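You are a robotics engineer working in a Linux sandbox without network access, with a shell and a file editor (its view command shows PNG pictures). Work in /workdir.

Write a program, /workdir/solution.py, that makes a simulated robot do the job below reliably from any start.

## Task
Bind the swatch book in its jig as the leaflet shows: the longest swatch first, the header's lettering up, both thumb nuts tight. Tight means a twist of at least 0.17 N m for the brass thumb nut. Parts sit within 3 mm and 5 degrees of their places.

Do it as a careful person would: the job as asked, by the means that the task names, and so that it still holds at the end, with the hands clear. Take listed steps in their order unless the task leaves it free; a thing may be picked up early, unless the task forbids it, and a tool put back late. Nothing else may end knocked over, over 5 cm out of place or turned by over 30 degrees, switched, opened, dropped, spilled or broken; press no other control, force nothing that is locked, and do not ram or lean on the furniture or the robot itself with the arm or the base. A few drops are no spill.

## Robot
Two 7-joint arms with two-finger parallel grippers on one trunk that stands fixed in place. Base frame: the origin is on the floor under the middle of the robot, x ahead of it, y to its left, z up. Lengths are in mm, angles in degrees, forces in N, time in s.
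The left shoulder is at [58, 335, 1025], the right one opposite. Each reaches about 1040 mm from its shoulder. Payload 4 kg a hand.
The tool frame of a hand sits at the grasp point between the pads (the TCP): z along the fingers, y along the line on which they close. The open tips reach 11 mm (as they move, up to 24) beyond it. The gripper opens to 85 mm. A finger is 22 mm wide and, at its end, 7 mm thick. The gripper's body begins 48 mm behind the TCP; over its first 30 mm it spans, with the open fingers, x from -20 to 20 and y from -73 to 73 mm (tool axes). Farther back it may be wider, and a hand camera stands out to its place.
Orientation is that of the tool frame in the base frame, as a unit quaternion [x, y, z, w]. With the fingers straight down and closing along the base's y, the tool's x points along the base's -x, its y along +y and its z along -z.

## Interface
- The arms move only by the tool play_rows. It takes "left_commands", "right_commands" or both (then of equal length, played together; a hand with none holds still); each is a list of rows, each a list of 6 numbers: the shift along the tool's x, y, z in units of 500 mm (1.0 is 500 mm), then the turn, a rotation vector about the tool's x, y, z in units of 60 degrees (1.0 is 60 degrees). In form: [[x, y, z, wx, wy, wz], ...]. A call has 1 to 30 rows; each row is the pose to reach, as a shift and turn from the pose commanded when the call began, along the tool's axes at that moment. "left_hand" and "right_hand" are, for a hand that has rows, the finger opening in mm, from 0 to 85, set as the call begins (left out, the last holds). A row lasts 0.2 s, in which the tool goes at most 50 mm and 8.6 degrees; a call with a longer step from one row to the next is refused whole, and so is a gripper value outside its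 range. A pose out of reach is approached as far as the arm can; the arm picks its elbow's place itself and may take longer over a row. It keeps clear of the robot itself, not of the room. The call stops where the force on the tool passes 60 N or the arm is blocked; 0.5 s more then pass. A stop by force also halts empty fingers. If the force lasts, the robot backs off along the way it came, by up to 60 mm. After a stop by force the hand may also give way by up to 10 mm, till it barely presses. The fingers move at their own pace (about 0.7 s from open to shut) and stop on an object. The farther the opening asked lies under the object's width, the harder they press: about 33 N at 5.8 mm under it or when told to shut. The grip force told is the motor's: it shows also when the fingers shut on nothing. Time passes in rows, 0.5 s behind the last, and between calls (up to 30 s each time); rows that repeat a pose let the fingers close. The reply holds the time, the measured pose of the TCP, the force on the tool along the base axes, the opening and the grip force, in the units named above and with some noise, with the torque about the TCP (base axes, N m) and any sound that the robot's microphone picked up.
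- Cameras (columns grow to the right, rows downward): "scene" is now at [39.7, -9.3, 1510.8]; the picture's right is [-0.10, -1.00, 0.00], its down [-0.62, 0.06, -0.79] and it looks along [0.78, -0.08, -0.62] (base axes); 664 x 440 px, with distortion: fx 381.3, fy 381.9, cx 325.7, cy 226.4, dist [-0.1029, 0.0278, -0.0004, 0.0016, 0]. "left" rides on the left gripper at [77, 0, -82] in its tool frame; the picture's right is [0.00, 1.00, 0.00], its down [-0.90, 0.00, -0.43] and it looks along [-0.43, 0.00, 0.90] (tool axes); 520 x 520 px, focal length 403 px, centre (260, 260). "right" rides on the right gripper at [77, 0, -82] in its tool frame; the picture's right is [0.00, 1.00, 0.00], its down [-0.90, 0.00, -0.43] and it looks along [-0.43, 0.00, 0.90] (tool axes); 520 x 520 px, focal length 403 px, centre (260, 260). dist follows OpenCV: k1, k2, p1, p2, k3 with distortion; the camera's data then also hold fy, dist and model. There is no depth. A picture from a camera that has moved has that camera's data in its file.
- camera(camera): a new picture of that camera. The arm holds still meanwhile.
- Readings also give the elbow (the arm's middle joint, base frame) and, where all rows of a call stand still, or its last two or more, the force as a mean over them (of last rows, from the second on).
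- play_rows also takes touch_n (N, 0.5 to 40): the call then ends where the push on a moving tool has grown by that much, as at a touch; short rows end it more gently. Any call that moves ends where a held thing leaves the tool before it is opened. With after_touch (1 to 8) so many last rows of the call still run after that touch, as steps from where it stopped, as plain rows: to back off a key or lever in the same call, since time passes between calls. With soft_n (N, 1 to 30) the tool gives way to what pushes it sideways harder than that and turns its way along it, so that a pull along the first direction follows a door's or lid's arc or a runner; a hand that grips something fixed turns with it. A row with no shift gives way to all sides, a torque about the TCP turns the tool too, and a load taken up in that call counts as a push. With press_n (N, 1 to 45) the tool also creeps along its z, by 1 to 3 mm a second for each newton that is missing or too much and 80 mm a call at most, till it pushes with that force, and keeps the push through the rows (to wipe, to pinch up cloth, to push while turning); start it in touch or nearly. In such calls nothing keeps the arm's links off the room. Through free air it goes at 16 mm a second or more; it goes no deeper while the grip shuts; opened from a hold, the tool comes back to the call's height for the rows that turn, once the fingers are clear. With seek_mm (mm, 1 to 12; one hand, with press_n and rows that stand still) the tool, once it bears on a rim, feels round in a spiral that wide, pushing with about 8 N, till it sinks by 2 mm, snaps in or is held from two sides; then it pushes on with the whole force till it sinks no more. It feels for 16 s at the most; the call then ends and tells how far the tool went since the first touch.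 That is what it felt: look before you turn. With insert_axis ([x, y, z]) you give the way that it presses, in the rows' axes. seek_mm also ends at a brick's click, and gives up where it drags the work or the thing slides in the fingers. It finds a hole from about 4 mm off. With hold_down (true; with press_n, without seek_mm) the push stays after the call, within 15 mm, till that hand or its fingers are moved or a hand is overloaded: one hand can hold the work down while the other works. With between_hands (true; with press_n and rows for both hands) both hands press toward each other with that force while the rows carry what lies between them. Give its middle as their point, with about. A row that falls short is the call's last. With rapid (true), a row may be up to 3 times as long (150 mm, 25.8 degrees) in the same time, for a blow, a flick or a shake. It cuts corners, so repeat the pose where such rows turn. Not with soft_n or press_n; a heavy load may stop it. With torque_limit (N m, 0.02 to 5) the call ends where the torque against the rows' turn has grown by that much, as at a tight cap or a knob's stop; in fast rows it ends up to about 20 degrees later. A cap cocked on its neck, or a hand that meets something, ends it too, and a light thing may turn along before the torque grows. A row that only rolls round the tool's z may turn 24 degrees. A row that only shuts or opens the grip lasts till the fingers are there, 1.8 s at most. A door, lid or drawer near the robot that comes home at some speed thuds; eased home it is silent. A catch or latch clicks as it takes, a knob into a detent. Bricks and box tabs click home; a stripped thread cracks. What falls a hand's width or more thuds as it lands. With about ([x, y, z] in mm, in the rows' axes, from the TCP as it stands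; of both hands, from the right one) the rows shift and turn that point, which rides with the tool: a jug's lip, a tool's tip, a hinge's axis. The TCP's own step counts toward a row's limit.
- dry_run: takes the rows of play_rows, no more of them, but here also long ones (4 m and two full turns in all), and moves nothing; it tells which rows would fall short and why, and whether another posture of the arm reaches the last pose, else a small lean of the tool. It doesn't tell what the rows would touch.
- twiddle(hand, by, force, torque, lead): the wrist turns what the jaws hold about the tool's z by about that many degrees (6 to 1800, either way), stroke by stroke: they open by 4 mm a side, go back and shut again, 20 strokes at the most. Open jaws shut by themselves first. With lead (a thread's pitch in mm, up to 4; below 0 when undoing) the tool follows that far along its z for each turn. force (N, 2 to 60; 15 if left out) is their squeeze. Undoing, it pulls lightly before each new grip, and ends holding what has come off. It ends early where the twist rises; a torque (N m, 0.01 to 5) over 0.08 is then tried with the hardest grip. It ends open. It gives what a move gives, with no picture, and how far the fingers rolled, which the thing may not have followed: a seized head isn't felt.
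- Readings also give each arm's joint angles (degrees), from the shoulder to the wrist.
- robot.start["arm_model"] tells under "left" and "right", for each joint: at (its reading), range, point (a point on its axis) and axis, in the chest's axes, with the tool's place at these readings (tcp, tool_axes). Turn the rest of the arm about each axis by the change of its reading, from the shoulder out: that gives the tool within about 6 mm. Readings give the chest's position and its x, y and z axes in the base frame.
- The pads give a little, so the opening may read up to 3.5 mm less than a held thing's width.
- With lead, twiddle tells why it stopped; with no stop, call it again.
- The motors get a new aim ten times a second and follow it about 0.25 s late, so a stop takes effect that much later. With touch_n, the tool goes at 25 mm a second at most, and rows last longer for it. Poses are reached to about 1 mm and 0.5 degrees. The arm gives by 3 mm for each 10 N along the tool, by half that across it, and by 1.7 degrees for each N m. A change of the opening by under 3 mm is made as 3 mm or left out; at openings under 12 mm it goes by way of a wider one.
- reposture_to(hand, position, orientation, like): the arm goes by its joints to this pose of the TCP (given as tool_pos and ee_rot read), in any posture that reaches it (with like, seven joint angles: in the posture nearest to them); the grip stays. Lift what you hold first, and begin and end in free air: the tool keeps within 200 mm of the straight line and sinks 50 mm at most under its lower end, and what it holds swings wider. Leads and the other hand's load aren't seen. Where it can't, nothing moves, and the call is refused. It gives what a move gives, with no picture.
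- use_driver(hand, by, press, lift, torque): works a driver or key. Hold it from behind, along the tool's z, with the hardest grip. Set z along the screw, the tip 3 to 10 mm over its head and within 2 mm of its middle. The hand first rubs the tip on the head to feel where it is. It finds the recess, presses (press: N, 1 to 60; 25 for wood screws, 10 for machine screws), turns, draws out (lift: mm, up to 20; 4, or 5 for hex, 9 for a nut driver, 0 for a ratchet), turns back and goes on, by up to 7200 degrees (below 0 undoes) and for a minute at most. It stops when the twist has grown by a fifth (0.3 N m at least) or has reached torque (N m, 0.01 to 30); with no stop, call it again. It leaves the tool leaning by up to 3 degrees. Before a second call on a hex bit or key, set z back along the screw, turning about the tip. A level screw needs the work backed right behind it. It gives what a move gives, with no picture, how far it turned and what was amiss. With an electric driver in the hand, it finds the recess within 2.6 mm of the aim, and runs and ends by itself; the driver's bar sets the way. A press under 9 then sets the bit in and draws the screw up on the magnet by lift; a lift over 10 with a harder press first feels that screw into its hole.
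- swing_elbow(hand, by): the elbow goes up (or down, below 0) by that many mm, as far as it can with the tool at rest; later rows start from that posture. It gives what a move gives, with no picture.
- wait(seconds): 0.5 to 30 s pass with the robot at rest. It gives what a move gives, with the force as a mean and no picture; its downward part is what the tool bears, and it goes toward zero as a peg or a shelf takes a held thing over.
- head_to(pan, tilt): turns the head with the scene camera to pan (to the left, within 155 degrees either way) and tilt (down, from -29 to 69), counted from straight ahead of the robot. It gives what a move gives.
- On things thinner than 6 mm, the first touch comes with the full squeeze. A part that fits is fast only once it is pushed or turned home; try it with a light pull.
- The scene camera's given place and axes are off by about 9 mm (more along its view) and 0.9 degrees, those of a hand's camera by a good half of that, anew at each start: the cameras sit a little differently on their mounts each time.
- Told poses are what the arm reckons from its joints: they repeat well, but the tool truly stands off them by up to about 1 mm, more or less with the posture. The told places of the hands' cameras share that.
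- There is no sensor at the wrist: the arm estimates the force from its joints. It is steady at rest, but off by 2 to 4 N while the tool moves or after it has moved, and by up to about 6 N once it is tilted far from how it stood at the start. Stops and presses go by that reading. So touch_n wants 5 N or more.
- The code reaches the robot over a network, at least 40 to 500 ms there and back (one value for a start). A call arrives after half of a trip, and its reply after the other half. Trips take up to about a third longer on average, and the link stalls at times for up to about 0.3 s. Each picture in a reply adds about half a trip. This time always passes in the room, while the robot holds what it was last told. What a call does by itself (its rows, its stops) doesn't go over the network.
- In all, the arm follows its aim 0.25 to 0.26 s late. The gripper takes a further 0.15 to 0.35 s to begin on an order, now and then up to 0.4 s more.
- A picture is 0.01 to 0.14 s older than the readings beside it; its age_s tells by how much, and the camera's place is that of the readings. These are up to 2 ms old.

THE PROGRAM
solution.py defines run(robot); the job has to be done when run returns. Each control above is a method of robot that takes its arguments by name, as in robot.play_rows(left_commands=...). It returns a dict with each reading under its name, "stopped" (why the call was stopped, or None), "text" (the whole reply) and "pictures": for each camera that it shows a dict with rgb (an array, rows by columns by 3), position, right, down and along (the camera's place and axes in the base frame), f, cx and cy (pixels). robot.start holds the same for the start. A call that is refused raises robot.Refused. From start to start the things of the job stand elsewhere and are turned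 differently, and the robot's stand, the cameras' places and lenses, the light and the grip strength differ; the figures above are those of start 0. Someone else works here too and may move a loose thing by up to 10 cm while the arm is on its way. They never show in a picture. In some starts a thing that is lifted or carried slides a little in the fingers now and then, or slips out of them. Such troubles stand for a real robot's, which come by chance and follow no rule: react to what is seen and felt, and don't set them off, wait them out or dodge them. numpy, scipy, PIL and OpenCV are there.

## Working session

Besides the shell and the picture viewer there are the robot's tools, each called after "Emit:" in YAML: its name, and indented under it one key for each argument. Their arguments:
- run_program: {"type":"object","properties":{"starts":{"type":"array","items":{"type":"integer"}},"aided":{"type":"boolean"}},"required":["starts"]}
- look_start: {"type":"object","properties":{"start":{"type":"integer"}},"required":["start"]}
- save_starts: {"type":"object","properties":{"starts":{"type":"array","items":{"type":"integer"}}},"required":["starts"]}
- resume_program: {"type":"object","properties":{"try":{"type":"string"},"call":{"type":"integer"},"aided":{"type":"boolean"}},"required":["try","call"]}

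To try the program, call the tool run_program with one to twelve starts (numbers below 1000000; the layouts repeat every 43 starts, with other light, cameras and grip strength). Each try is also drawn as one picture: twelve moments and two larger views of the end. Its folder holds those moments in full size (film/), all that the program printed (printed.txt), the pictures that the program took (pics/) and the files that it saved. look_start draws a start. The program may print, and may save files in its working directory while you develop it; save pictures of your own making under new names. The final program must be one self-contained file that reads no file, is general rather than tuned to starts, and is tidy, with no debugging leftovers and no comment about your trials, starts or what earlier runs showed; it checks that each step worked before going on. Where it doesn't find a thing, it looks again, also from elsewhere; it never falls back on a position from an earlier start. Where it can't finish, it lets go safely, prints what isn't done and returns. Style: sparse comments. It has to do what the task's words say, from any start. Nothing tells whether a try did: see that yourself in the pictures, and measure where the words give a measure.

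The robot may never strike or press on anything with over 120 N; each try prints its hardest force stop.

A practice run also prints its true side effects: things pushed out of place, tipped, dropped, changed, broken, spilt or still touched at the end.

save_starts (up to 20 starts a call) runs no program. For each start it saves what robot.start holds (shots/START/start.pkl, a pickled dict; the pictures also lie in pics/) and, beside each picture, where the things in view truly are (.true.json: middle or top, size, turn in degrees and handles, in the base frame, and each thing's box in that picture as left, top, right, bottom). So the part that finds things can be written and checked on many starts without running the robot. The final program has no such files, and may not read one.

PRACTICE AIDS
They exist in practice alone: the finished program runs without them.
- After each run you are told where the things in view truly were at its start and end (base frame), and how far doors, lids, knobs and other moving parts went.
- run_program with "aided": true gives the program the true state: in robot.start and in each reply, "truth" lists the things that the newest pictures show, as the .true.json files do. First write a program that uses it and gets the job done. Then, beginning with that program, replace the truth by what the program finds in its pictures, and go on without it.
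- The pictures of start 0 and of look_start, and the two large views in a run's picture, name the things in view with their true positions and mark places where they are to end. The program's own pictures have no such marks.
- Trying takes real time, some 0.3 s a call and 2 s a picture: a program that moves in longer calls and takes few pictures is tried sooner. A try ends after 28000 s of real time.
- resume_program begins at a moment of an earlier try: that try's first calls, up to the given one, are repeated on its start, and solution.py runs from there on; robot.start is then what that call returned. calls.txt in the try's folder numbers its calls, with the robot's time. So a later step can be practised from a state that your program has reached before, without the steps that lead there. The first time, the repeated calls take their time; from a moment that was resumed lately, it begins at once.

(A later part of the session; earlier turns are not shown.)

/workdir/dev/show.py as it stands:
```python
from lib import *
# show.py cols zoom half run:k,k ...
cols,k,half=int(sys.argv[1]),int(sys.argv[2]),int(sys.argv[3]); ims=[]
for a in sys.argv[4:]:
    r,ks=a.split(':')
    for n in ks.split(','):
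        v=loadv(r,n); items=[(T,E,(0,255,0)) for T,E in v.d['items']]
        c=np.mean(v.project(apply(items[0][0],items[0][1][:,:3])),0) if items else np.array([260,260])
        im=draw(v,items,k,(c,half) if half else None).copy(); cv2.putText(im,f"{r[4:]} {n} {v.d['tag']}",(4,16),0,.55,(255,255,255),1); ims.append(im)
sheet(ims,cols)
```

```bash
cd /workdir; for s in 1 2 3 8; do echo "=== $s"; grep -v 'dry:\|hand:\|posts:\|over:\|entered:\|hover:' runs/011_start$s/out.txt | cut -c1-250 | awk '{k=$3" "$4" "$5" "$6} 1' | grep -n 'plan\|stop\|TROUBLE\|swing\|swung\|strokes' | head -42; done
```

```text
=== 1
1:2 t6 swing: right 45.74 55.65 [-36.5, 34.3, -79.4, 83.3, 33.6, 89.6, 139.0]
2:3 t9 swung: [180.9, -370.0, 1425.9] [-15.2, 18.0, -33.1, 84.0, 9.8, 80.9, 161.8] [ 0.1  0.2  0.   0.   0.  -0. ] head pan, tilt: [-7.2, 50.1]
4:37 t56 plan: 225 mm swatch right [-23.47   0.    15.46] [ 0. 35. -0.]
5:47 t82 swing: right 59.20 105.79 [-19.7, 69.7, -64.5, 73.7, 30.8, 51.6, 60.4]
6:48 t85 swung: [397.8, -339.0, 1275.2] [-0.7, 53.7, -15.5, 74.8, -28.8, 51.3, 100.3] [ 0.34  0.09  0.18 -0.02 -0.05 -0.07] head pan, tilt: [-7.2, 50.1]
9:70 t109 plan: 190 mm swatch right [-22.15   0.    15.61] [ 0. 30. -0.]
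10:89 t137 stop: right ["stopped in row 4 (right hand): the force on the tool changed by as much as was asked; the commanded pose now lies on the row's line, as far along as the tool got"]
13:114 t164 TROUBLE: it does not lie flat on the stack
14:128 t189 swing: left 44.71 61.60 [67.2, -33.0, 84.4, 107.8, 31.3, 63.3, 9.1]
15:129 t191 swung: [46.0, 418.1, 1435.8] [71.9, -12.9, 111.0, 107.7, 2.8, 56.1, 39.4] [ 0.65  0.55 -1.07  0.11  0.03  0.01] head pan, tilt: [-7.2, 50.1]
17:157 t242 swing: left 38.92 44.46 [175.3, -48.9, 126.7, 74.4, 60.0, 59.6, -56.6]
18:158 t243 swung: [374.0, 339.9, 1306.0] [175.3, -48.8, 126.7, 74.5, 60.0, 59.6, -56.7] [ 0.14  0.23 -0.28 -0.07 -0.02  0.04] head pan, tilt: [-7.2, 50.1]
19:159 t243 swing: left 38.72 44.08 [175.3, -48.8, 126.7, 74.5, 60.0, 59.6, -56.7]
20:160 t244 swung: [374.0, 339.9, 1306.0] [175.3, -48.8, 126.7, 74.5, 60.0, 59.6, -56.7] [-0.04 -0.    0.09 -0.   -0.    0.  ] head pan, tilt: [-7.2, 50.1]
21:161 t246 swing: left 29.25 32.31 [169.3, -31.1, 119.4, 109.1, 61.0, 50.9, -80.9]
22:162 t247 swung: [255.9, 338.9, 1397.9] [172.8, -28.3, 126.1, 108.8, 56.8, 47.3, -77.4] [ 0.39  0.22  0.01  0.04 -0.02  0.07] head pan, tilt: [-7.2, 50.1]
23:164 t251 swing: left 61.64 111.86 [70.4, -44.1, 74.8, 108.4, 43.5, 71.9, -4.4]
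24:165 t254 swung: [52.0, 405.9, 1439.0] [73.3, -11.0, 114.6, 108.4, 0.0, 55.6, 42.5] [-0.74  1.   -0.35  0.08  0.03 -0.16] head pan, tilt: [-7.2, 50.1]
25:172 t272 stop: left ['left hand out of reach, approached as far as the arm can: row 8 (row 8: joint 1 at its end (1 is at the shoulder); short by 23.0 mm and 0.0 degrees)']
26:172 t272 TROUBLE: a pose was out of reach
27:174 t274 swing: left 67.77 142.36 [175.4, -59.6, 93.9, 89.6, 84.2, 84.3, -85.0]
28:175 t275 swung: [420.0, 347.1, 1243.0] [175.4, -59.6, 93.9, 89.6, 84.2, 84.3, -85.0] [-0.04  0.    0.09  0.    0.   -0.  ] head pan, tilt: [-7.2, 50.1]
29:176 t278 swing: left 70.45 165.79 [149.2, -59.2, 86.6, 103.9, 83.5, 79.0, -76.1]
30:177 t281 swung: [243.9, 345.0, 1403.0] [170.0, -26.4, 145.5, 103.2, 39.7, 36.2, -47.2] [ 0.69  0.97 -0.02 -0.07 -0.02  0.04] head pan, tilt: [-7.2, 50.1]
31:181 t286 stop: left ['left hand out of reach, approached as far as the arm can: row 7 (row 7: joint 1 at its end (1 is at the shoulder); short by 24.0 mm and 0.0 degrees)']
32:181 t286 TROUBLE: a pose was out of reach
33:183 t289 swing: left 63.92 129.88 [175.4, -57.4, 96.7, 91.1, 82.5, 81.3, -86.5]
34:184 t290 swung: [406.9, 345.1, 1262.0] [175.5, -56.5, 97.8, 91.0, 81.6, 80.2, -86.2] [ 0.53 -0.2  -0.42  0.   -0.    0.  ] head pan, tilt: [-7.2, 50.1]
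35:185 t292 swing: left 64.46 141.70 [148.5, -55.2, 90.8, 104.5, 80.9, 73.4, -75.5]
36:186 t295 swung: [240.0, 340.0, 1404.9] [171.3, -25.8, 147.9, 103.7, 38.2, 34.9, -46.0] [ 0.18  0.47  0.35 -0.07  0.04  0.04] head pan, tilt: [-7.2, 50.1]
37:190 t300 stop: left ['left hand out of reach, approached as far as the arm can: row 7 (row 7: joint 1 at its end (1 is at the shoulder); short by 24.0 mm and 0.0 degrees)']
38:190 t300 TROUBLE: a pose was out of reach
39:192 t302 swing: left 66.95 140.24 [175.4, -59.1, 94.5, 90.5, 83.9, 83.5, -86.3]
40:193 t303 swung: [418.0, 347.0, 1245.9] [175.4, -59.1, 94.5, 90.5, 83.9, 83.5, -86.3] [-0.04 -0.    0.09 -0.    0.    0.  ] head pan, tilt: [-7.2, 50.1]
41:194 t305 swing: left 69.57 162.57 [148.8, -58.6, 87.0, 104.4, 83.2, 78.2, -76.3]
42:195 t308 swung: [242.1, 344.0, 1403.9] [170.2, -26.1, 146.0, 103.7, 39.7, 35.8, -47.5] [-0.29  0.62  0.07  0.01  0.04 -0.06] head pan, tilt: [-7.2, 50.1]
43:199 t313 stop: left ['left hand out of reach, approached as far as the arm can: row 7 (row 7: joint 1 at its end (1 is at the shoulder); short by 24.0 mm and 0.0 degrees)']
44:199 t313 TROUBLE: a pose was out of reach
45:201 t315 swing: left 66.11 136.93 [175.6, -58.7, 95.0, 90.6, 83.6, 83.1, -86.4]
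46:202 t316 swung: [415.9, 345.1, 1249.1] [175.6, -58.7, 94.9, 90.6, 83.6, 83.1, -86.4] [-0.04 -0.    0.09 -0.   -0.   -0.  ] head pan, tilt: [-7.2, 50.1]
47:203 t318 swing: left 69.45 161.88 [148.5, -58.5, 87.3, 104.5, 83.2, 77.5, -75.9]
48:204 t321 swung: [243.1, 345.9, 1403.9] [169.8, -26.2, 145.8, 103.7, 39.6, 35.4, -46.9] [ 0.46  0.42  0.59 -0.08  0.09  0.1 ] head pan, tilt: [-7.2, 50.1]
=== 2
1:2 t6 swing: right 32.07 31.47 [-24.0, 33.4, -54.2, 83.7, 27.3, 76.8, 148.1]
2:3 t8 swung: [237.0, -354.0, 1406.1] [-5.9, 25.4, -21.4, 84.4, 9.4, 72.0, 163.5] [ 0.   0.2  0.   0.   0.  -0. ] head pan, tilt: [-10.4, 46.3]
4:37 t52 plan: 225 mm swatch right [-22.15   0.    15.61] [ 0. 30. -0.]
5:47 t75 swing: right 48.52 73.53 [-20.1, 63.3, -54.8, 74.6, 22.1, 52.3, 67.2]
6:48 t78 swung: [388.0, -342.0, 1289.0] [-1.2, 51.3, -11.2, 75.7, -26.8, 53.6, 100.4] [ 0.35 -0.03 -0.21 -0.07  0.05  0.1 ] head pan, tilt: [-10.4, 46.3]
7:56 t86 stop: right ['stopped in row 8 (right hand): the held thing left the tool; the commanded pose is now the measured one']
8:56 t86 TROUBLE: it slipped out of the fingers
10:82 t120 plan: 225 mm swatch right [-21.53   0.    17.91] [ 0. 30. -0.]
11:83 t127 swing: right 32.58 28.08 [-5.1, 60.8, -35.6, 59.5, 1.7, 58.5, 77.6]
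12:84 t129 swung: [411.1, -316.1, 1256.1] [3.1, 56.9, -14.2, 60.2, -20.3, 60.2, 89.9] [-0.04 -0.26  0.59 -0.01 -0.13 -0.1 ] head pan, tilt: [-10.4, 46.3]
13:91 t137 stop: right ['stopped in row 5 (right hand): the held thing left the tool; the commanded pose is now the measured one']
14:91 t137 TROUBLE: it slipped out of the fingers
15:100 t153 swing: left 43.56 58.63 [67.0, -32.3, 85.0, 107.7, 30.3, 62.9, 10.0]
16:101 t155 swung: [48.1, 415.0, 1437.1] [72.5, -12.5, 112.1, 107.7, 2.1, 56.1, 40.2] [ 0.5   0.75 -0.9   0.01 -0.03 -0.06] head pan, tilt: [-10.4, 46.3]
18:115 t171 plan: 225 mm swatch right [-22.15   0.    15.61] [ 0. 30. -0.]
19:116 t177 swing: right 34.84 32.87 [-7.2, 58.3, -39.4, 62.0, 4.7, 56.6, 70.6]
20:117 t179 swung: [398.0, -323.1, 1276.0] [2.1, 53.6, -15.8, 62.6, -19.6, 58.2, 84.8] [-0.27 -0.2   0.46  0.04  0.15 -0.13] head pan, tilt: [-10.4, 46.3]
23:146 t209 plan: 190 mm swatch right [-22.15   0.    15.61] [ 0. 30. -0.]
26:172 t241 plan: 155 mm swatch right [-63.47   0.    15.46] [ 0. 35. -0.]
27:173 t245 swing: right 47.03 75.74 [75.6, 58.9, 58.8, 86.2, -46.2, 31.3, -11.3]
28:174 t249 swung: [244.9, -80.2, 1309.1] [54.5, 47.3, 16.2, 85.1, 29.4, 26.5, -69.9] [ 0.25 -0.05  0.13 -0.01  0.01 -0.11] head pan, tilt: [-10.4, 46.3]
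29:181 t258 swing: right 29.64 35.04 [-5.3, 48.0, -39.5, 98.4, 47.9, 13.7, -11.4]
30:182 t262 swung: [338.0, -294.1, 1339.0] [8.6, 42.0, -15.9, 98.9, -33.5, 11.6, 62.0] [ 0.11 -0.05  0.12 -0.09 -0.2   0.19] head pan, tilt: [-10.4, 46.3]
33:205 t284 plan: 120 mm swatch right [-22.15   0.    15.61] [ 0. 30. -0.]
36:235 t319 plan: header right [-22.95   0.    12.61] [ 0. 30. -0.]
39:268 t361 swing: left 30.72 40.13 [175.3, -40.5, 129.2, 116.3, 78.5, 30.0, -67.2]
40:269 t362 swung: [328.9, 336.9, 1348.8] [175.2, -40.4, 129.3, 116.4, 78.5, 29.8, -67.2] [-0.6  -0.31 -0.12  0.03  0.02  0.1 ] head pan, tilt: [-10.4, 46.3]
41:270 t362 swing: left 30.63 39.96 [175.2, -40.4, 129.3, 116.4, 78.5, 29.8, -67.2]
42:271 t362 swung: [328.9, 336.9, 1348.8] [175.2, -40.4, 129.3, 116.4, 78.5, 29.8, -67.2] [ 0.01  0.08  0.11  0.    0.   -0.  ] head pan, tilt: [-10.4, 46.3]
43:272 t365 stop: left ['left hand out of reach, approached as far as the arm can: row 10 (row 10: joint 1 at its end (1 is at the shoulder); short by 5.0 mm and 6.0 degrees)']
44:272 t365 TROUBLE: a pose was out of reach
45:274 t367 swing: left 77.89 176.59 [175.4, -72.9, 93.1, 81.5, 72.5, 87.1, 1.5]
46:275 t368 swung: [458.0, 349.8, 1161.0] [175.4, -72.0, 94.4, 81.6, 71.5, 86.0, 1.9] [-0.23 -0.36 -0.11  0.07  0.09  0.16] head pan, tilt: [-10.4, 46.3]
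47:276 t371 swing: left 58.22 117.22 [156.3, -52.5, 97.9, 101.2, 78.6, 70.2, -77.9]
48:277 t374 swung: [269.8, 339.0, 1389.9] [173.0, -30.5, 140.4, 100.7, 47.9, 40.7, -58.3] [ 0.06  0.04 -0.05 -0.   -0.09 -0.  ] head pan, tilt: [-10.4, 46.3]
49:281 t379 swing: left 64.67 122.56 [72.1, -46.3, 73.7, 108.0, 45.7, 73.7, -6.2]
50:282 t382 swung: [53.1, 411.0, 1438.0] [74.5, -11.7, 115.2, 108.0, 0.7, 55.6, 42.1] [ 0.27  0.35 -0.24  0.1  -0.03  0.13] head pan, tilt: [-10.4, 46.3]
52:298 t406 swing: left 30.54 39.63 [175.3, -40.3, 129.4, 115.9, 77.5, 29.7, -66.2]
53:299 t407 swung: [328.1, 336.0, 1349.0] [175.3, -40.2, 129.5, 116.0, 77.5, 29.5, -66.2] [ 0.2  -0.27 -0.58 -0.04 -0.02  0.09] head pan, tilt: [-10.4, 46.3]
54:300 t407 swing: left 30.42 39.23 [175.3, -40.2, 129.5, 116.0, 77.5, 29.5, -66.2]
55:301 t408 swung: [328.1, 336.0, 1349.0] [175.3, -40.2, 129.5, 116.0, 77.5, 29.5, -66.2] [-0.  0.  0. -0.  0.  0.] head pan, tilt: [-10.4, 46.3]
56:302 t411 stop: left ['left hand out of reach, approached as far as the arm can: row 8 (row 8: joint 1 at its end (1 is at the shoulder); short by 4.0 mm and 6.0 degrees)']
=== 3
2:37 t61 plan: 225 mm swatch left [-9.61  0.   15.37] [ 0. 20. -0.]
3:44 t73 stop: left ['stopped in row 3 (left hand): the held thing left the tool; the commanded pose is now the measured one']
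4:44 t73 TROUBLE: it slipped out of the fingers
5:54 t85 swing: left 26.83 25.67 [60.5, 33.1, 50.4, 96.3, -26.6, 39.2, -3.0]
6:55 t87 swung: [204.9, 196.1, 1396.2] [44.4, 27.7, 24.1, 95.8, -1.4, 35.8, -24.1] [ 0.15  0.15  0.06 -0.17  0.05 -0.04] head pan, tilt: [-2.4, 52.2]
8:106 t120 swing: left 26.65 24.00 [161.7, -49.8, 143.6, 81.4, 44.3, 41.9, -32.8]
9:107 t122 swung: [360.9, 361.2, 1317.8] [170.7, -46.1, 161.3, 81.0, 24.0, 36.5, -18.7] [ 0.33 -0.15  0.02  0.11  0.02  0.05] head pan, tilt: [-2.4, 52.2]
10:113 t130 swing: left 30.06 30.88 [159.8, -52.1, 140.1, 82.4, 49.6, 41.7, -36.5]
11:114 t132 swung: [365.0, 351.0, 1314.0] [172.6, -46.8, 165.3, 81.8, 19.5, 33.6, -15.5] [ 0.47  0.18 -0.15 -0.03  0.15  0.02] head pan, tilt: [-2.4, 52.2]
12:116 t137 swing: left 30.25 40.23 [175.3, -45.5, 135.2, 118.2, 58.6, 58.5, -169.7]
13:117 t138 swung: [357.1, 338.9, 1323.0] [175.2, -45.4, 135.1, 118.1, 58.4, 58.6, -169.5] [ 0.1   0.48 -0.57  0.01 -0.05 -0.06] head pan, tilt: [-2.4, 52.2]
14:118 t142 stop: left ["stopped in row 11 (left hand): the force on the tool changed by as much as was asked; the commanded pose now lies on the row's line, as far along as the tool got"]
15:121 t145 swing: left 33.11 46.97 [170.9, -43.3, 128.1, 117.3, 56.1, 64.0, -167.6]
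16:122 t146 swung: [329.0, 337.3, 1349.0] [175.0, -40.3, 135.3, 117.0, 52.5, 59.7, -163.6] [-0.48 -0.32  0.23  0.06  0.06  0.03] head pan, tilt: [-2.4, 52.2]
17:124 t151 swing: left 77.58 168.02 [76.2, -54.3, 67.0, 107.7, 52.4, 82.5, -14.4]
18:125 t154 swung: [51.0, 412.9, 1438.1] [73.9, -12.0, 114.1, 107.8, 1.4, 56.0, 40.9] [-0.35  0.25 -0.25  0.07 -0.1  -0.11] head pan, tilt: [-2.4, 52.2]
19:126 t154 plan: 225 mm swatch right [-21.53   0.    17.91] [ 0. 30. -0.]
20:135 t174 swing: right 28.62 23.95 [4.7, 58.5, -32.0, 66.3, -1.6, 48.3, 70.7]
21:136 t176 swung: [393.9, -252.2, 1267.9] [14.0, 54.8, -10.8, 66.8, -25.3, 51.1, 85.2] [0.53 0.31 0.05 0.04 0.04 0.05] head pan, tilt: [-2.4, 52.2]
24:153 t194 plan: 190 mm swatch right [-73.47   0.    15.46] [ 0. 35. -0.]
27:179 t228 plan: 155 mm swatch right [-62.15   0.    15.61] [ 0. 30. -0.]
28:180 t232 swing: right 42.14 36.23 [68.0, 67.1, 48.2, 47.6, -24.5, 55.0, -42.1]
29:181 t234 swung: [253.0, -8.1, 1213.9] [59.9, 62.9, 21.1, 46.8, 6.1, 53.1, -56.0] [ 0.2  -0.16 -0.86  0.06  0.06  0.04] head pan, tilt: [-2.4, 52.2]
30:189 t248 swing: right 43.18 53.18 [-1.3, 63.3, -47.9, 66.0, 18.0, 49.4, 59.5]
31:190 t250 swung: [397.9, -261.1, 1265.9] [12.4, 55.2, -13.5, 66.8, -22.5, 50.3, 84.4] [ 0.14  0.12  0.14 -0.13  0.05 -0.11] head pan, tilt: [-2.4, 52.2]
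34:212 t272 plan: 120 mm swatch right [-22.15   0.    15.61] [ 0. 30. -0.]
37:246 t317 plan: header right [-32.95   0.    12.61] [ 0. 30. -0.]
41:276 t356 nut plan: right [612.34 -55.98 779.26  -0.    30.    -0.  ] [677.05 122.31 825.56  36.24  30.    -0.  ]
43:306 t398 strokes: left 15 51.77 -88.23
44:310 t410 swing: left 34.14 36.55 [174.0, -53.1, 135.7, 75.9, 45.0, 52.4, -27.4]
45:311 t411 swung: [391.1, 344.0, 1285.0] [174.7, -52.4, 137.5, 76.0, 43.2, 51.6, -26.3] [-0.43 -0.53 -0.63 -0.09 -0.04  0.04] head pan, tilt: [-2.4, 52.2]
47:314 t415 stop: left ['left hand out of reach, approached as far as the arm can: row 8 (row 8: joint 1 at its end (1 is at the shoulder); short by 0.0 mm and 5.0 degrees)']
48:314 t415 TROUBLE: a pose was out of reach
49:316 t417 strokes: left 15 51.77 -88.23
50:316 t417 swing: left 81.51 159.28 [175.2, -76.3, 92.5, 66.0, 91.5, 95.7, -99.2]
51:317 t418 swung: [464.8, 351.0, 1136.8] [175.2, -75.4, 94.2, 65.9, 90.0, 94.6, -99.1] [ 0.35 -0.03 -0.22  0.11  0.04  0.01] head pan, tilt: [-2.4, 52.2]
52:318 t422 swing: left 85.08 192.82 [165.0, -77.4, 88.0, 76.0, 88.5, 84.1, -43.6]
53:319 t424 swung: [397.0, 352.0, 1277.0] [173.6, -53.9, 133.7, 75.7, 47.4, 53.3, -29.1] [0.78 0.75 0.15 0.05 0.06 0.  ] head pan, tilt: [-2.4, 52.2]
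55:322 t428 stop: left ['left hand out of reach, approached as far as the arm can: row 8 (row 8: joint 1 at its end (1 is at the shoulder); short by 0.0 mm and 5.0 degrees)']
56:322 t428 TROUBLE: a pose was out of reach
57:324 t430 strokes: left 15 51.77 -88.23
58:324 t430 swing: left 82.30 160.90 [175.2, -76.7, 91.8, 65.7, 92.0, 96.2, -99.0]
=== 8
1:35 t50 TROUBLE: the jig with the back in it was not made out
3:69 t109 swing: left 59.34 103.27 [66.9, 66.2, 69.0, 74.6, -32.8, 62.7, -65.1]
4:70 t112 swung: [291.0, 95.9, 1287.0] [46.3, 51.1, 18.2, 73.6, 19.0, 58.4, -100.2] [ 0.14  0.27  0.09  0.03 -0.08  0.09] head pan, tilt: [-7.8, 35.3]
5:78 t126 plan: 225 mm swatch right [-21.53   0.    17.91] [ 0. 30. -0.]
6:101 t150 TROUBLE: the holes did not go over the posts
7:106 t159 stop: right ["stopped in row 17 (right hand): the force on the tool changed by as much as was asked; the commanded pose now lies on the row's line, as far along as the tool got"]
9:135 t204 swing: left 27.97 18.25 [8.4, 50.6, 37.3, 55.9, -38.9, 58.5, 25.8]
10:136 t206 swung: [377.2, 320.2, 1302.0] [2.8, 48.5, 22.7, 55.6, -25.4, 54.9, 19.4] [-0.2   0.38 -0.67  0.02  0.05 -0.11] head pan, tilt: [-7.8, 35.3]
11:163 t237 swing: left 51.98 82.00 [68.9, -37.9, 80.6, 107.7, 36.8, 66.9, 3.2]
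12:164 t239 swung: [51.0, 413.9, 1436.9] [73.9, -12.2, 114.0, 107.7, 1.4, 56.0, 41.1] [ 0.27  0.65 -0.03  0.1  -0.02  0.13] head pan, tilt: [-7.8, 35.3]
14:190 t268 plan: 225 mm swatch right [-21.53   0.    17.91] [ 0. 30. -0.]
15:191 t285 swing: right 26.83 30.60 [-5.6, 43.7, -38.3, 108.6, 11.7, 14.1, 39.2]
16:192 t288 swung: [315.0, -294.1, 1357.0] [9.4, 38.0, -14.9, 109.2, -45.5, 19.0, 91.3] [ 0.19  0.58  0.33  0.03  0.13 -0.02] head pan, tilt: [-7.8, 35.3]
17:213 t307 TROUBLE: the holes did not go over the posts
18:218 t317 stop: right ["stopped in row 17 (right hand): the force on the tool changed by as much as was asked; the commanded pose now lies on the row's line, as far along as the tool got"]
19:228 t333 swing: left 35.06 36.63 [175.5, -46.0, 129.7, 75.6, 55.9, 58.3, -54.7]
20:229 t334 swung: [358.8, 338.1, 1320.9] [175.4, -45.9, 129.8, 75.7, 56.0, 58.1, -54.8] [ 0.19  0.03  0.17 -0.06 -0.09 -0.01] head pan, tilt: [-7.8, 35.3]
21:230 t334 swing: left 35.02 36.51 [175.4, -45.9, 129.8, 75.7, 56.0, 58.1, -54.8]
22:231 t335 swung: [358.8, 338.1, 1320.9] [175.4, -45.9, 129.8, 75.7, 56.0, 58.1, -54.8] [ 0.  -0.1 -0.   0.   0.   0. ] head pan, tilt: [-7.8, 35.3]
23:232 t337 swing: left 27.75 28.42 [169.7, -30.9, 123.0, 104.7, 57.7, 50.3, -74.4]
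24:233 t338 swung: [265.0, 345.9, 1392.0] [171.2, -29.9, 125.9, 104.5, 55.8, 48.9, -72.8] [-0.14  0.12  0.4   0.01  0.04 -0.06] head pan, tilt: [-7.8, 35.3]
25:235 t342 swing: left 58.05 100.46 [70.0, -41.9, 77.1, 107.7, 41.0, 69.9, -1.1]
26:236 t344 swung: [53.1, 411.0, 1438.1] [75.0, -11.7, 115.8, 107.5, 0.5, 56.2, 42.3] [ 0.76 -0.   -0.52 -0.07 -0.08  0.11] head pan, tilt: [-7.8, 35.3]
28:247 t363 swing: left 27.03 22.04 [139.5, -43.1, 139.5, 75.4, 28.8, 46.6, -1.5]
29:248 t365 swung: [297.1, 446.0, 1353.0] [149.9, -39.0, 160.7, 75.0, 7.1, 43.6, 13.3] [ 0.38 -0.55  0.76  0.11  0.09  0.02] head pan, tilt: [-7.8, 35.3]
30:252 t369 swing: left 27.20 17.26 [157.3, -51.5, 144.4, 55.6, 30.8, 55.5, -7.8]
31:253 t371 swung: [367.0, 404.1, 1303.0] [163.3, -48.8, 160.6, 55.3, 14.6, 53.1, 0.5] [-0.06 -0.17 -0.39  0.01 -0.09 -0.06] head pan, tilt: [-7.8, 35.3]
32:263 t383 swing: left 33.80 25.49 [173.0, -54.0, 137.2, 53.7, 46.0, 60.3, -30.1]
33:264 t384 swung: [393.8, 347.0, 1281.1] [174.2, -53.1, 141.1, 53.7, 42.2, 59.1, -28.5] [-0.14  0.29  0.01 -0.16 -0.02  0.2 ] head pan, tilt: [-7.8, 35.3]
34:265 t384 swing: left 30.18 20.44 [174.2, -53.1, 141.1, 53.7, 42.2, 59.1, -28.5]
35:266 t385 swung: [393.8, 347.0, 1281.1] [174.2, -53.1, 141.1, 53.7, 42.2, 59.2, -28.6] [-0.  -0.1 -0.   0.  -0.   0. ] head pan, tilt: [-7.8, 35.3]
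36:271 t392 swing: left 35.35 37.14 [175.4, -46.1, 129.4, 75.7, 56.5, 58.4, -55.3]
37:272 t393 swung: [359.0, 338.9, 1321.2] [175.3, -46.0, 129.4, 75.9, 56.5, 58.2, -55.4] [ 0.09  0.17 -0.21 -0.04  0.05 -0.07] head pan, tilt: [-7.8, 35.3]
38:273 t393 swing: left 35.23 37.12 [175.3, -46.0, 129.4, 75.9, 56.5, 58.2, -55.4]
39:274 t394 swung: [359.0, 338.9, 1321.2] [175.3, -46.0, 129.4, 75.9, 56.5, 58.2, -55.4] [ 0.  -0.1  0.   0.   0.   0. ] head pan, tilt: [-7.8, 35.3]
40:275 t395 swing: left 28.30 29.50 [169.3, -31.2, 122.4, 104.6, 57.9, 50.8, -74.5]
41:276 t396 swung: [266.0, 347.1, 1391.7] [171.1, -30.0, 125.7, 104.4, 55.6, 49.1, -72.6] [-0.12 -0.03  0.24  0.   -0.08 -0.  ] head pan, tilt: [-7.8, 35.3]
42:277 t396 swing: left 25.92 24.78 [171.1, -30.0, 125.7, 104.4, 55.6, 49.1, -72.6]
43:278 t397 swung: [266.0, 347.1, 1391.7] [171.1, -30.0, 125.7, 104.4, 55.6, 49.1, -72.6] [0. 0. 0. 0. 0. 0.] head pan, tilt: [-7.8, 35.3]
44:279 t399 stop: left ['left hand out of reach, approached as far as the arm can: row 5 (row 5: joint 1 at its end (1 is at the shoulder); short by 15.0 mm and 0.0 degrees)']
45:279 t399 TROUBLE: a pose was out of reach
46:281 t401 swing: left 73.11 135.07 [175.3, -64.7, 94.5, 70.7, 87.7, 84.0, -66.4]
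```

```bash
cd /workdir && f(){ grep -v 'dry:\|swing:\|swung:' runs/011_start$1/out.txt | sed 's/; the commanded.*//' | cut -c1-${3:-170} | sed -n "$2"; }; echo == 2; f 2 '2,24p'; echo == 3; f 3 '2,22p'; echo == 8; f 8 '1,32p'; echo == 1; f 1 '11,22p'
```

```text
== 2
37 t52 plan: 225 mm swatch right [-22.15   0.    15.61] [ 0. 30. -0.]
40 t63 hover: 225 mm swatch [-1.24 -0.81 -1.02  0.    0.   -0.07] 1.00 [v1]
50 t79 hand: 225 mm swatch [ 0.06 -0.07 -0.31 -0.06  0.67 -0.09] 0.99 0.99 [v2]
50 t79 posts: [ 0.04  0.    0.25 -0.   -0.    0.61] 0.79 [v3]
53 t82 hand: 225 mm swatch [-0.05  0.01  0.34  0.02  0.3   0.06] 1.00 1.00 [v4]
55 t84 over: [-0.01  0.22 -0.2   0.16 -0.22  0.16] [0.6, 1.9, 1.7]
56 t86 stop: right ['stopped in row 8 (right hand): the held thing left the tool
56 t86 TROUBLE: it slipped out of the fingers
81 t120 survey: [ 649.36 -129.26  749.58   -0.      0.     89.98] [679.37 -52.87 757.93  -0.     0.    90.6 ] {91: ([569.19, -80.04, 768.59,  -0.  ,  -0.  ,  90.12]), 155
82 t120 plan: 225 mm swatch right [-21.53   0.    17.91] [ 0. 30. -0.]
85 t129 hover: 225 mm swatch [ 0.29 -0.27  0.07 -0.   -0.    0.26] 0.94 [v5]
91 t137 stop: right ['stopped in row 5 (right hand): the held thing left the tool
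91 t137 TROUBLE: it slipped out of the fingers
114 t171 survey: [ 649.36 -129.26  749.58   -0.      0.     89.98] [679.37 -52.87 757.93  -0.     0.    90.6 ] {91: ([569.26, -80.3 , 768.43,  -0.  ,  -0.  ,  90.2 ]), 15
115 t171 plan: 225 mm swatch right [-22.15   0.    15.61] [ 0. 30. -0.]
118 t179 hover: 225 mm swatch [-1.25  1.9   4.07 -0.77 -7.88  3.23] 0.96 [v6]
126 t189 hand: 225 mm swatch [ 0.24  0.16  1.64  0.14 -2.01  0.12] 1.00 1.00 [v7]
126 t189 posts: [ 0.16 -0.31  0.21 -0.   -0.   -0.25] 0.83 [v8]
129 t192 hand: 225 mm swatch [ 0.02  0.02  0.03  0.21  0.25 -0.07] 0.94 0.93 [v9]
136 t198 over: [-0.23  0.02  0.17  0.25 -0.24  0.12] [-1.9, 1.0, -0.5]
139 t202 hand: 225 mm swatch [ 0.02 -0.01 -0.05  0.13  0.23 -0.01] 0.93 0.93 [v10]
139 t202 entered: [[ 28.43  -0.8   36.12] [-28.57  -0.62  36.19]] [-1.3, 1.1, 0.5]
140 t204 lowered: [ 0.89  0.53 -1.08 -0.12  0.01 -0.06] [-1.6, 0.3, 2.6]
== 3
37 t61 plan: 225 mm swatch left [-9.61  0.   15.37] [ 0. 20. -0.]
39 t65 hover: 225 mm swatch [ 0.14  0.1   0.22  0.   -0.    0.  ] 1.00 [v1]
44 t73 stop: left ['stopped in row 3 (left hand): the held thing left the tool
44 t73 TROUBLE: it slipped out of the fingers
68 t105 survey: [649.4   19.87 750.5   -0.     0.    89.97] [679.58  97.78 758.55  -0.     0.    89.91] {91: ([569.61,  70.17, 769.43,   0.  ,  -0.  ,  90.03]), 155: ([68
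108 t122 hover: 225 mm swatch [-0.09  0.41 -0.06  0.   -0.    0.  ] 1.00 [v2]
118 t142 stop: left ["stopped in row 11 (left hand): the force on the tool changed by as much as was asked
126 t154 plan: 225 mm swatch right [-21.53   0.    17.91] [ 0. 30. -0.]
129 t161 hover: 225 mm swatch [-0.38  0.25  1.63 -0.   -0.   -0.16] 1.00 [v3]
138 t177 hand: 225 mm swatch [-0.62  0.08 -0.45 -0.08  0.71  0.1 ] 0.99 0.99 [v4]
138 t177 posts: [-1.44 -1.    0.23  0.   -0.    0.34] 0.74 [v5]
141 t180 hand: 225 mm swatch [ 0.01  0.02  0.22 -0.05  0.37 -0.09] 1.00 1.00 [v6]
143 t182 over: [ 0.18 -0.02  0.13 -0.1  -0.01 -0.06] [-0.4, -1.0, 0.6]
146 t186 hand: 225 mm swatch [-0.02 -0.01  0.14 -0.04  0.05  0.02] 1.00 1.00 [v7]
146 t186 entered: [[ 28.69   0.27  36.19] [-28.31   0.24  36.25]] [-0.7, -0.7, 1.2]
147 t188 lowered: [ 0.98 -0.02 -1.39 -0.1  -0.16 -0.06] [1.1, -2.0, 4.7]
152 t194 seated: 225 mm swatch [-0.29 -0.14  1.65 -0.01 -0.07  0.11] 0.97 [v8]
153 t194 plan: 190 mm swatch right [-73.47   0.    15.46] [ 0. 35. -0.]
155 t198 hover: 190 mm swatch [ 0.1  -0.77  1.12 -0.   -0.    0.04] 1.00 [v9]
164 t212 hand: 190 mm swatch [ 0.75 -0.05 -0.28 -0.04  0.45 -0.05] 1.00 1.00 [v10]
164 t212 posts: [ 0.19 -0.13  0.22 -0.   -0.    0.02] 0.77 [v11]
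== 8
35 t50 TROUBLE: the jig with the back in it was not made out
58 t85 survey: [749.06  19.93 750.62   0.    -0.    89.85] [713.99  65.5  758.82   0.    -0.    89.62] {91: ([669.22,  69.81, 767.98,   0.  ,   0.  ,  89.56]), 155: ([781
63 t99 hover: 225 mm swatch [ 0.12  0.13  0.17  0.   -0.    0.11] 1.00 [v1]
78 t126 plan: 225 mm swatch right [-21.53   0.    17.91] [ 0. 30. -0.]
81 t131 hover: 225 mm swatch [0.62 0.31 1.49 0.   0.   0.55] 0.99 [v2]
89 t141 hand: 225 mm swatch [-0.24 -0.05 -0.47 -0.03  0.05 -0.3 ] 0.99 0.99 [v3]
89 t141 posts: [ 2.85 -3.02 -0.09 -0.   -0.    0.08] 0.00 [v4]
92 t143 hand: 225 mm swatch [-0.01 -0.01 -0.07  0.03 -0.05  0.03] 0.98 0.99 [v5]
92 t143 posts: [ 4.32 -4.44  0.05  0.    0.   -0.02] 0.05 [v6]
95 t145 hand: 225 mm swatch [ 0.04 -0.01 -0.    0.02  0.16  0.04] 1.00 1.00 [v7]
95 t145 posts: [-1.96 -4.94 -0.01  0.   -0.   -0.03] 0.02 [v8]
98 t148 hand: 225 mm swatch [-0.03 -0.02  0.03  0.   -0.08  0.02] 0.97 0.97 [v9]
98 t148 posts: [ 3.28 -4.61  0.    0.   -0.   -0.12] 0.06 [v10]
101 t150 hand: 225 mm swatch [-0.06  0.03 -0.08 -0.05 -0.27 -0.04] 0.96 0.95 [v11]
101 t150 posts: [ 2.36 -3.49 -0.06 -0.   -0.    0.13] 0.00 [v12]
101 t150 TROUBLE: the holes did not go over the posts
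106 t159 stop: right ["stopped in row 17 (right hand): the force on the tool changed by as much as was asked
129 t191 survey: [749.06  19.93 750.62   0.    -0.    89.85] [713.99  65.5  758.82   0.    -0.    89.62] {91: ([669.87,  69.61, 769.11,   0.  ,  -0.  ,  90.12]), 155: ([7
189 t268 survey: [749.06  19.93 750.62   0.    -0.    89.85] [713.99  65.5  758.82   0.    -0.    89.62] {91: ([669.75,  69.68, 768.59,  -0.  ,   0.  ,  89.94]), 155: ([7
190 t268 plan: 225 mm swatch right [-21.53   0.    17.91] [ 0. 30. -0.]
193 t288 hover: 225 mm swatch [ 1.12  0.35 -0.32 -0.    0.   -0.01] 0.96 [v13]
201 t299 hand: 225 mm swatch [ 0.33  0.03  0.33 -0.02 -0.16 -0.05] 0.99 0.99 [v14]
201 t299 posts: [ 3.73 -2.96 -0.09 -0.    0.   -0.09] 0.08 [v15]
204 t301 hand: 225 mm swatch [ 0.   -0.03 -0.02  0.04 -0.    0.06] 0.99 0.99 [v16]
204 t301 posts: [ 4.44 -5.25  0.06  0.    0.   -0.16] 0.06 [v17]
207 t303 hand: 225 mm swatch [-0.02 -0.02  0.05  0.05 -0.04  0.05] 0.99 0.98 [v18]
207 t303 posts: [-0.22 -4.31 -0.    0.   -0.    0.04] 0.00 [v19]
210 t305 hand: 225 mm swatch [-0.02  0.01 -0.01 -0.02 -0.08 -0.04] 0.99 0.98 [v20]
210 t305 posts: [ 3.39 -4.05 -0.01  0.   -0.   -0.11] 0.05 [v21]
213 t307 hand: 225 mm swatch [ 0.02  0.04 -0.03 -0.07  0.03 -0.06] 0.99 0.99 [v22]
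213 t307 posts: [ 1.14 -3.23 -0.04 -0.   -0.    0.03] 0.02 [v23]
213 t307 TROUBLE: the holes did not go over the posts
== 1
69 t109 seated: 225 mm swatch [ 0.37 -0.06  3.   -0.    0.04 -0.06] 0.97 [v6]
70 t109 plan: 190 mm swatch right [-22.15   0.    15.61] [ 0. 30. -0.]
72 t114 hover: 190 mm swatch [ 0.36  0.75 -0.89  0.    0.    0.09] 1.00 [v7]
81 t128 hand: 190 mm swatch [ 0.12 -0.04  0.44 -0.08  0.54  0.  ] 0.99 0.98 [v8]
81 t128 posts: [ 0.27 -0.1  -0.04 -0.    0.    0.15] 0.77 [v9]
84 t131 hand: 190 mm swatch [ 0.05 -0.03  0.03 -0.01  0.23 -0.01] 0.99 0.99 [v10]
88 t135 over: [ 0.19  0.12  0.15  0.23 -0.18  0.16] [-2.3, -0.3, 0.4]
89 t137 stop: right ["stopped in row 4 (right hand): the force on the tool changed by as much as was asked
91 t138 hand: 190 mm swatch [-0.02  0.02 -0.02 -0.02 -0.09 -0.01] 0.99 0.99 [v11]
91 t138 entered: [[ 28.67   0.07  46.43] [-28.33   0.1   46.53]] [-2.3, -0.3, 0.6]
95 t142 hand: 190 mm swatch [-0.07 -0.02  0.82  0.01 -2.44  0.1 ] 0.97 0.96 [v12]
95 t142 posts: [ 0.19 -0.16 -0.15 -0.    0.    0.16] 0.76 [v13]
```

```bash
cd /workdir && f(){ grep -v 'dry:\|swing:\|swung:' runs/011_start$1/out.txt | sed 's/; the commanded.*//' | cut -c1-${3:-170} | sed -n "$2"; }; echo == 18; grep -n 'TROUBLE\|plan\|SOUND' runs/011_start18/out.txt | cut -c1-140; echo == 19;  f 19 '45,80p' 200
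```

```text
== 18
7:38 t59 plan: 225 mm swatch right [-34.8    0.    15.14] [ 0. 40. -0.]
22:72 t113 plan: 190 mm swatch right [-22.15   0.    15.61] [ 0. 30. -0.]
33:98 t148 plan: 155 mm swatch right [-62.15   0.    15.61] [ 0. 30. -0.]
48:131 t193 plan: 120 mm swatch right [-22.15   0.    15.61] [ 0. 30. -0.]
59:162 t233 plan: header right [-22.95   0.    12.61] [ 0. 30. -0.]
76:198 t275 TROUBLE: the holes did not go over the posts
82:225 t317 plan: header left [-22.34   0.    14.91] [ 0. 30. -0.]
98:251 t356 TROUBLE: the holes did not go over the posts
110:284 t410 plan: header right [-21.11   0.    14.87] [ 0. 25.  0.]
122:307 t439 TROUBLE: the holes did not go over the posts
136:342 t492 plan: header right [-12.34   0.    14.91] [ 0. 30. -0.]
148:365 t522 TROUBLE: the holes did not go over the posts
162:400 t576 plan: header right [-12.34   0.    14.91] [ 0. 30. -0.]
165:408 t589 TROUBLE: it slipped out of the fingers
178:440 t634 plan: header right [-12.34   0.    14.91] [ 0. 30. -0.]
187:460 t661 TROUBLE: it is not made out in the fingers
== 19
165 t243 posts: [-0.1  -0.07 -0.07 -0.    0.   -0.09] 0.81 [v27]
168 t247 hand: header [-0.22  0.38 -0.73  0.02  0.34 -0.3 ] 0.73 0.73 [v28]
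175 t255 over: [ 0.17 -0.18  0.06  0.44  0.03 -0.1 ] [-0.5, 1.5, 0.0]
178 t258 hand: header [-0.22 -0.27  0.95 -0.04 -1.85  0.2 ] 0.83 0.78 [v29]
178 t258 entered: [[ 28.61  -0.29  38.27] [-28.36  -0.6   36.47]] [-0.4, 0.5, 1.7]
179 t261 lowered: [ 0.59  0.43 -0.69  0.32 -0.05  0.04] [-0.4, 0.9, 2.2]
184 t266 seated: header [ 1.5  -1.    0.74 -0.01  0.01  0.32] 0.78 [v30]
188 t272 nut: (([ 657.35, -364.64,  761.18]), np.float64(2.817690526779549)) 0.87 [v31]
189 t272 nut plan: right [ 655.98 -362.26  780.65  -60.     25.      0.  ] [677.43  73.43 827.31  33.15  25.     0.  ]
193 t283 nut hover: [ 1.27 -3.9   0.03] 0.00 [v32]
193 t283 TROUBLE: it is no longer where it was
217 t321 survey: [650.66 -30.54 751.66  -0.    -0.    89.81] [679.85  46.44 759.84  -0.    -0.    90.23] {} [([ 671.97, -282.37,  761.66]), ([ 606.75, -385.69,  749.66])]
222 t330 nut: (([ 671.46, -282.07,  761.68]), np.float64(2.958137180711713)) 0.87 [v33]
222 t330 TROUBLE: the nut cannot be set upright
247 t374 survey: [650.66 -30.54 751.66  -0.    -0.    89.81] [679.85  46.44 759.84  -0.    -0.    90.23] {} [([ 670.57, -282.85,  761.66]), ([ 606.85, -385.64,  749.66])]
252 t382 nut: (([ 671.49, -282.  ,  761.65]), np.float64(3.1702918044054167)) 0.86 [v34]
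252 t382 TROUBLE: the nut cannot be set upright
277 t426 survey: [650.66 -30.54 751.66  -0.    -0.    89.81] [679.85  46.44 759.84  -0.    -0.    90.23] {} [([ 671.3 , -282.3 ,  761.66]), ([ 606.08, -385.74,  749.66])]
282 t434 nut: (([ 671.16, -282.18,  761.29]), np.float64(2.5711724510008653)) 0.85 [v35]
282 t434 TROUBLE: the nut cannot be set upright
307 t478 survey: [650.66 -30.54 751.66  -0.    -0.    89.81] [679.85  46.44 759.84  -0.    -0.    90.23] {} [([ 671.08, -282.29,  761.66]), ([ 605.64, -385.27,  749.66])]
312 t486 nut: (([ 671.59, -282.09,  761.39]), np.float64(3.641409320449951)) 0.89 [v36]
312 t486 TROUBLE: the nut cannot be set upright
337 t528 survey: [650.66 -30.54 751.66  -0.    -0.    89.81] [679.85  46.44 759.84  -0.    -0.    90.23] {} [([686.88,  78.57, 761.66]), ([ 670.56, -282.33,  761.66]), ([ 606.43, -385.75,  749.66])]
350 t554 nut: (([ 671.23, -282.1 ,  760.88]), np.float64(3.5120161354495685)) 0.86 [v37]
350 t554 TROUBLE: the nut cannot be set upright
```

```bash
cd /workdir && f(){ grep -v 'dry:\|swing:\|swung:' runs/011_start$1/out.txt | sed 's/; the commanded.*//' | cut -c1-${3:-170} | sed -n "$2"; }; f 18 '22,62p' 150; echo; f 1 '22,30p'
```

```text
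98 t148 plan: 155 mm swatch right [-62.15   0.    15.61] [ 0. 30. -0.]
101 t155 hover: 155 mm swatch [-0.44  0.58  0.24 -0.    0.    0.11] 1.00 [v13]
111 t172 hand: 155 mm swatch [ 0.28  0.02  0.1   0.15  0.22 -0.02] 1.00 1.00 [v14]
111 t172 posts: [-0.19  0.05  0.09  0.   -0.   -0.05] 0.91 [v15]
114 t175 hand: 155 mm swatch [ 0.03 -0.03  0.02  0.12 -0.21  0.02] 1.00 1.00 [v16]
121 t182 over: [ 0.59  0.19  0.12 -0.   -0.17  0.16] [1.6, -0.2, -0.9]
124 t186 hand: 155 mm swatch [-0.01 -0.01 -0.05  0.    0.08 -0.03] 1.00 1.00 [v17]
124 t186 entered: [[ 28.35  -0.22  35.48] [-28.65  -0.15  35.82]] [1.1, -0.7, -1.3]
125 t188 lowered: [ 0.38  0.29 -0.51  0.08 -0.09  0.18] [0.2, -1.4, 0.1]
130 t193 seated: 155 mm swatch [-0.44 -0.26  0.72  0.01  0.27 -0.13] 0.99 [v18]
131 t193 plan: 120 mm swatch right [-22.15   0.    15.61] [ 0. 30. -0.]
133 t197 hover: 120 mm swatch [ 0.04  0.34  0.07  0.    0.   -0.01] 1.00 [v19]
142 t211 hand: 120 mm swatch [0.48 0.01 0.58 0.   0.49 0.09] 0.90 0.85 [v20]
142 t211 posts: [ 0.44  0.08  0.18  0.   -0.    0.09] 0.77 [v21]
145 t214 hand: 120 mm swatch [ 0.13 -0.02 -0.03  0.    0.63 -0.02] 0.87 0.79 [v22]
152 t222 over: [-0.23  0.06 -0.34  0.08 -0.12  0.04] [2.7, -0.1, -0.8]
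155 t226 hand: 120 mm swatch [-0.46  0.03 -0.17  0.18 -2.16  0.05] 0.82 0.84 [v23]
155 t226 entered: [[ 28.81   0.14  36.94] [-28.14   0.09  34.4 ]] [0.3, 0.2, -0.3]
156 t228 lowered: [ 1.16 -0.03 -0.51  0.08  0.24  0.04] [1.9, -0.5, 3.0]
161 t233 seated: 120 mm swatch [ 0.03  0.06  0.78  0.02 -0.24 -0.03] 0.94 [v24]
162 t233 plan: header right [-22.95   0.    12.61] [ 0. 30. -0.]
164 t236 hover: header [-0.11 -1.01 -0.51 -0.   -0.    0.91] 0.89 [v25]
172 t246 hand: header [ -0.78   0.44   8.85  -0.   -22.47   0.31] 0.52 0.80 [v26]
172 t246 posts: [-0.1   0.29 -0.16  0.   -0.   -0.1 ] 0.82 [v27]
175 t250 hand: header [ 0.19 -0.09  0.78  0.14 -1.31  0.17] 0.63 0.98 [v28]
182 t258 over: [ 3.43  0.92 -2.27 -0.59  0.43 -0.01] [4.3, -4.3, 6.9]
183 t260 stop: right ["stopped in row 5 (right hand): the force on the tool changed by as much as was asked
185 t261 hand: header [-1.27  0.05 -0.16 -0.12  1.18  0.64] 0.59 0.95 [v29]
185 t261 entered: [[ 30.28  -0.39  49.1 ] [-26.7   -1.21  50.02]] [1.1, -0.7, 0.9]
189 t265 hand: header [-2.09  0.35 -7.97 -0.14 21.2  -0.36] 0.73 0.67 [v30]
189 t265 posts: [ 4.11  4.51 -0.02 -0.    0.    0.07] 0.02 [v31]
192 t269 hand: header [-0.95 -0.62 -3.96  0.05 -8.56 -0.51] 0.64 0.80 [v32]
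192 t269 posts: [ 5.96  2.03  0.01  0.    0.   -0.64] 0.22 [v33]
195 t272 hand: header [ 0.22  0.32 -0.18  0.02  1.19  0.63] 0.65 0.81 [v34]
195 t272 posts: [ 4.    2.54 -0.04  0.   -0.   -0.18] 0.12 [v35]
198 t275 hand: header [ 1.59 -0.1   2.89  0.19 11.06  0.09] 0.71 0.56 [v36]
198 t275 posts: [ 4.05  4.41 -0.07 -0.    0.    0.05] 0.14 [v37]
198 t275 TROUBLE: the holes did not go over the posts
202 t280 stop: right ['stopped in row 6 (right hand): the held thing left the tool
223 t312 survey: [649.6  -30.45 750.42   0.    -0.    89.91] [679.65  46.72 759.06   0.    -0.    90.23] {91: ([ 508.84,  -41.27,  761.78,   -0.  ,   
225 t317 plan: header left [-22.34   0.    14.91] [ 0. 30. -0.]

95 t142 posts: [ 0.19 -0.16 -0.15 -0.    0.    0.16] 0.76 [v13]
98 t146 hand: 190 mm swatch [ 0.02  0.01 -0.07 -0.02 -0.05 -0.05] 0.96 0.94 [v14]
105 t153 over: [-1.04 -0.1   0.28 -0.01  0.13 -0.05] [-1.4, -0.4, 1.1]
108 t156 hand: 190 mm swatch [-0.06  0.11  0.12 -0.09 -0.   -0.18] 0.94 0.91 [v15]
108 t156 entered: [[ 28.12  -0.01  36.15] [-28.88   0.25  36.53]] [-1.3, -1.2, 1.7]
109 t159 lowered: [ 1.7   0.71 -2.95  0.03 -0.62  0.13] [-2.3, -0.2, 5.8]
114 t164 seated: 190 mm swatch [-0.62 -0.68  3.41 -0.01 -0.08 -0.29] 0.93 [v16]
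114 t164 TROUBLE: it does not lie flat on the stack
137 t201 survey: [648.25 -80.2  749.18   0.    -0.    90.01] [680.66  -2.33 756.84   0.    -0.    90.95] {91: ([568.82, -29.38, 768.62,  -0.  ,   0.  ,  89.7 ]), 190: ([6
```

View /workdir/runs/011_start18/film.png

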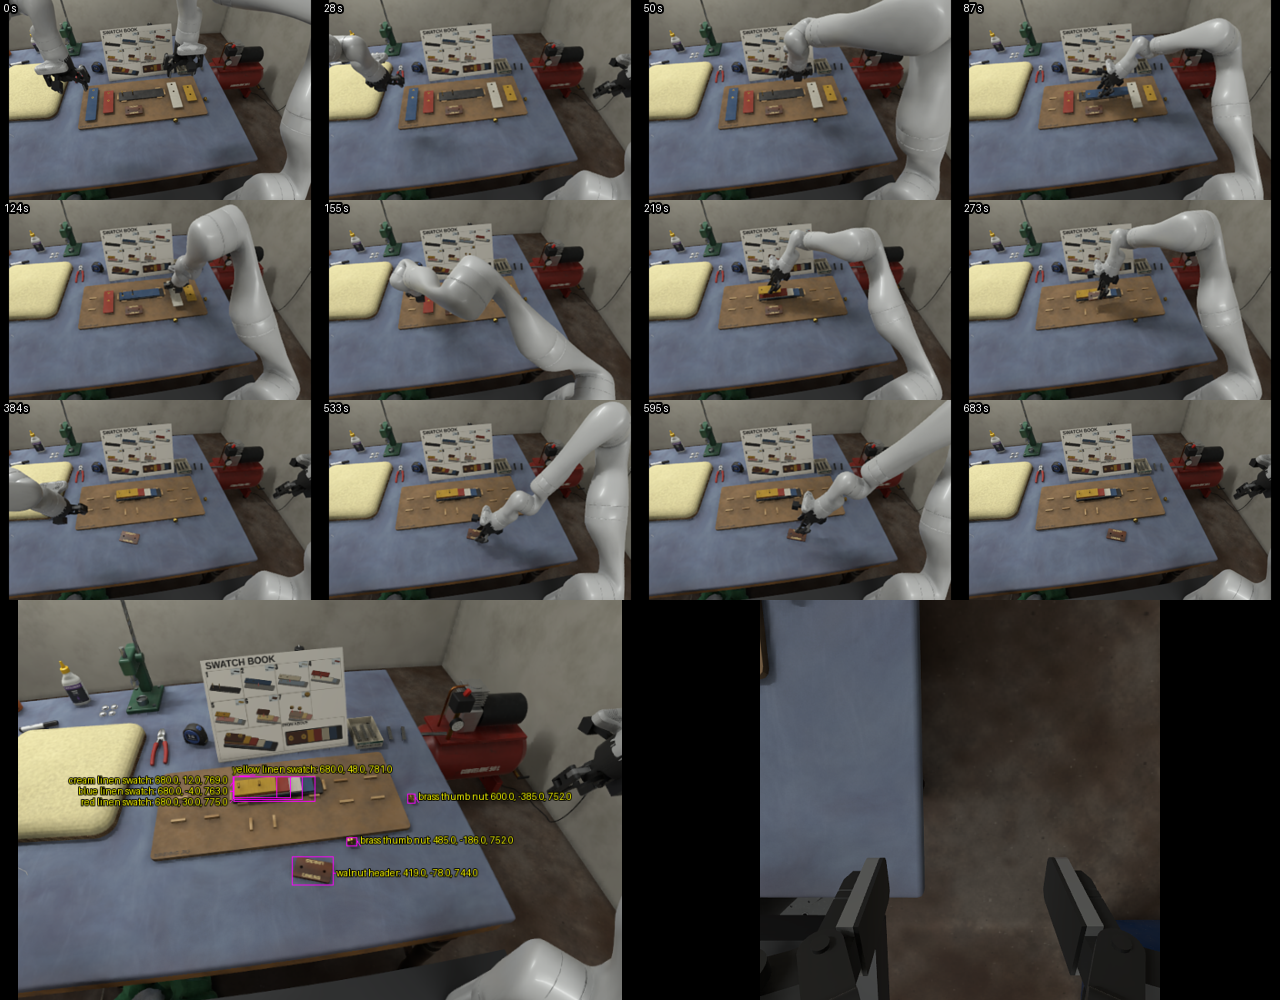

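```bash
cd /workdir/dev && python show.py 3 1 0 011_start18:25,26,28,29,30,31
```

```text
(no output)
```

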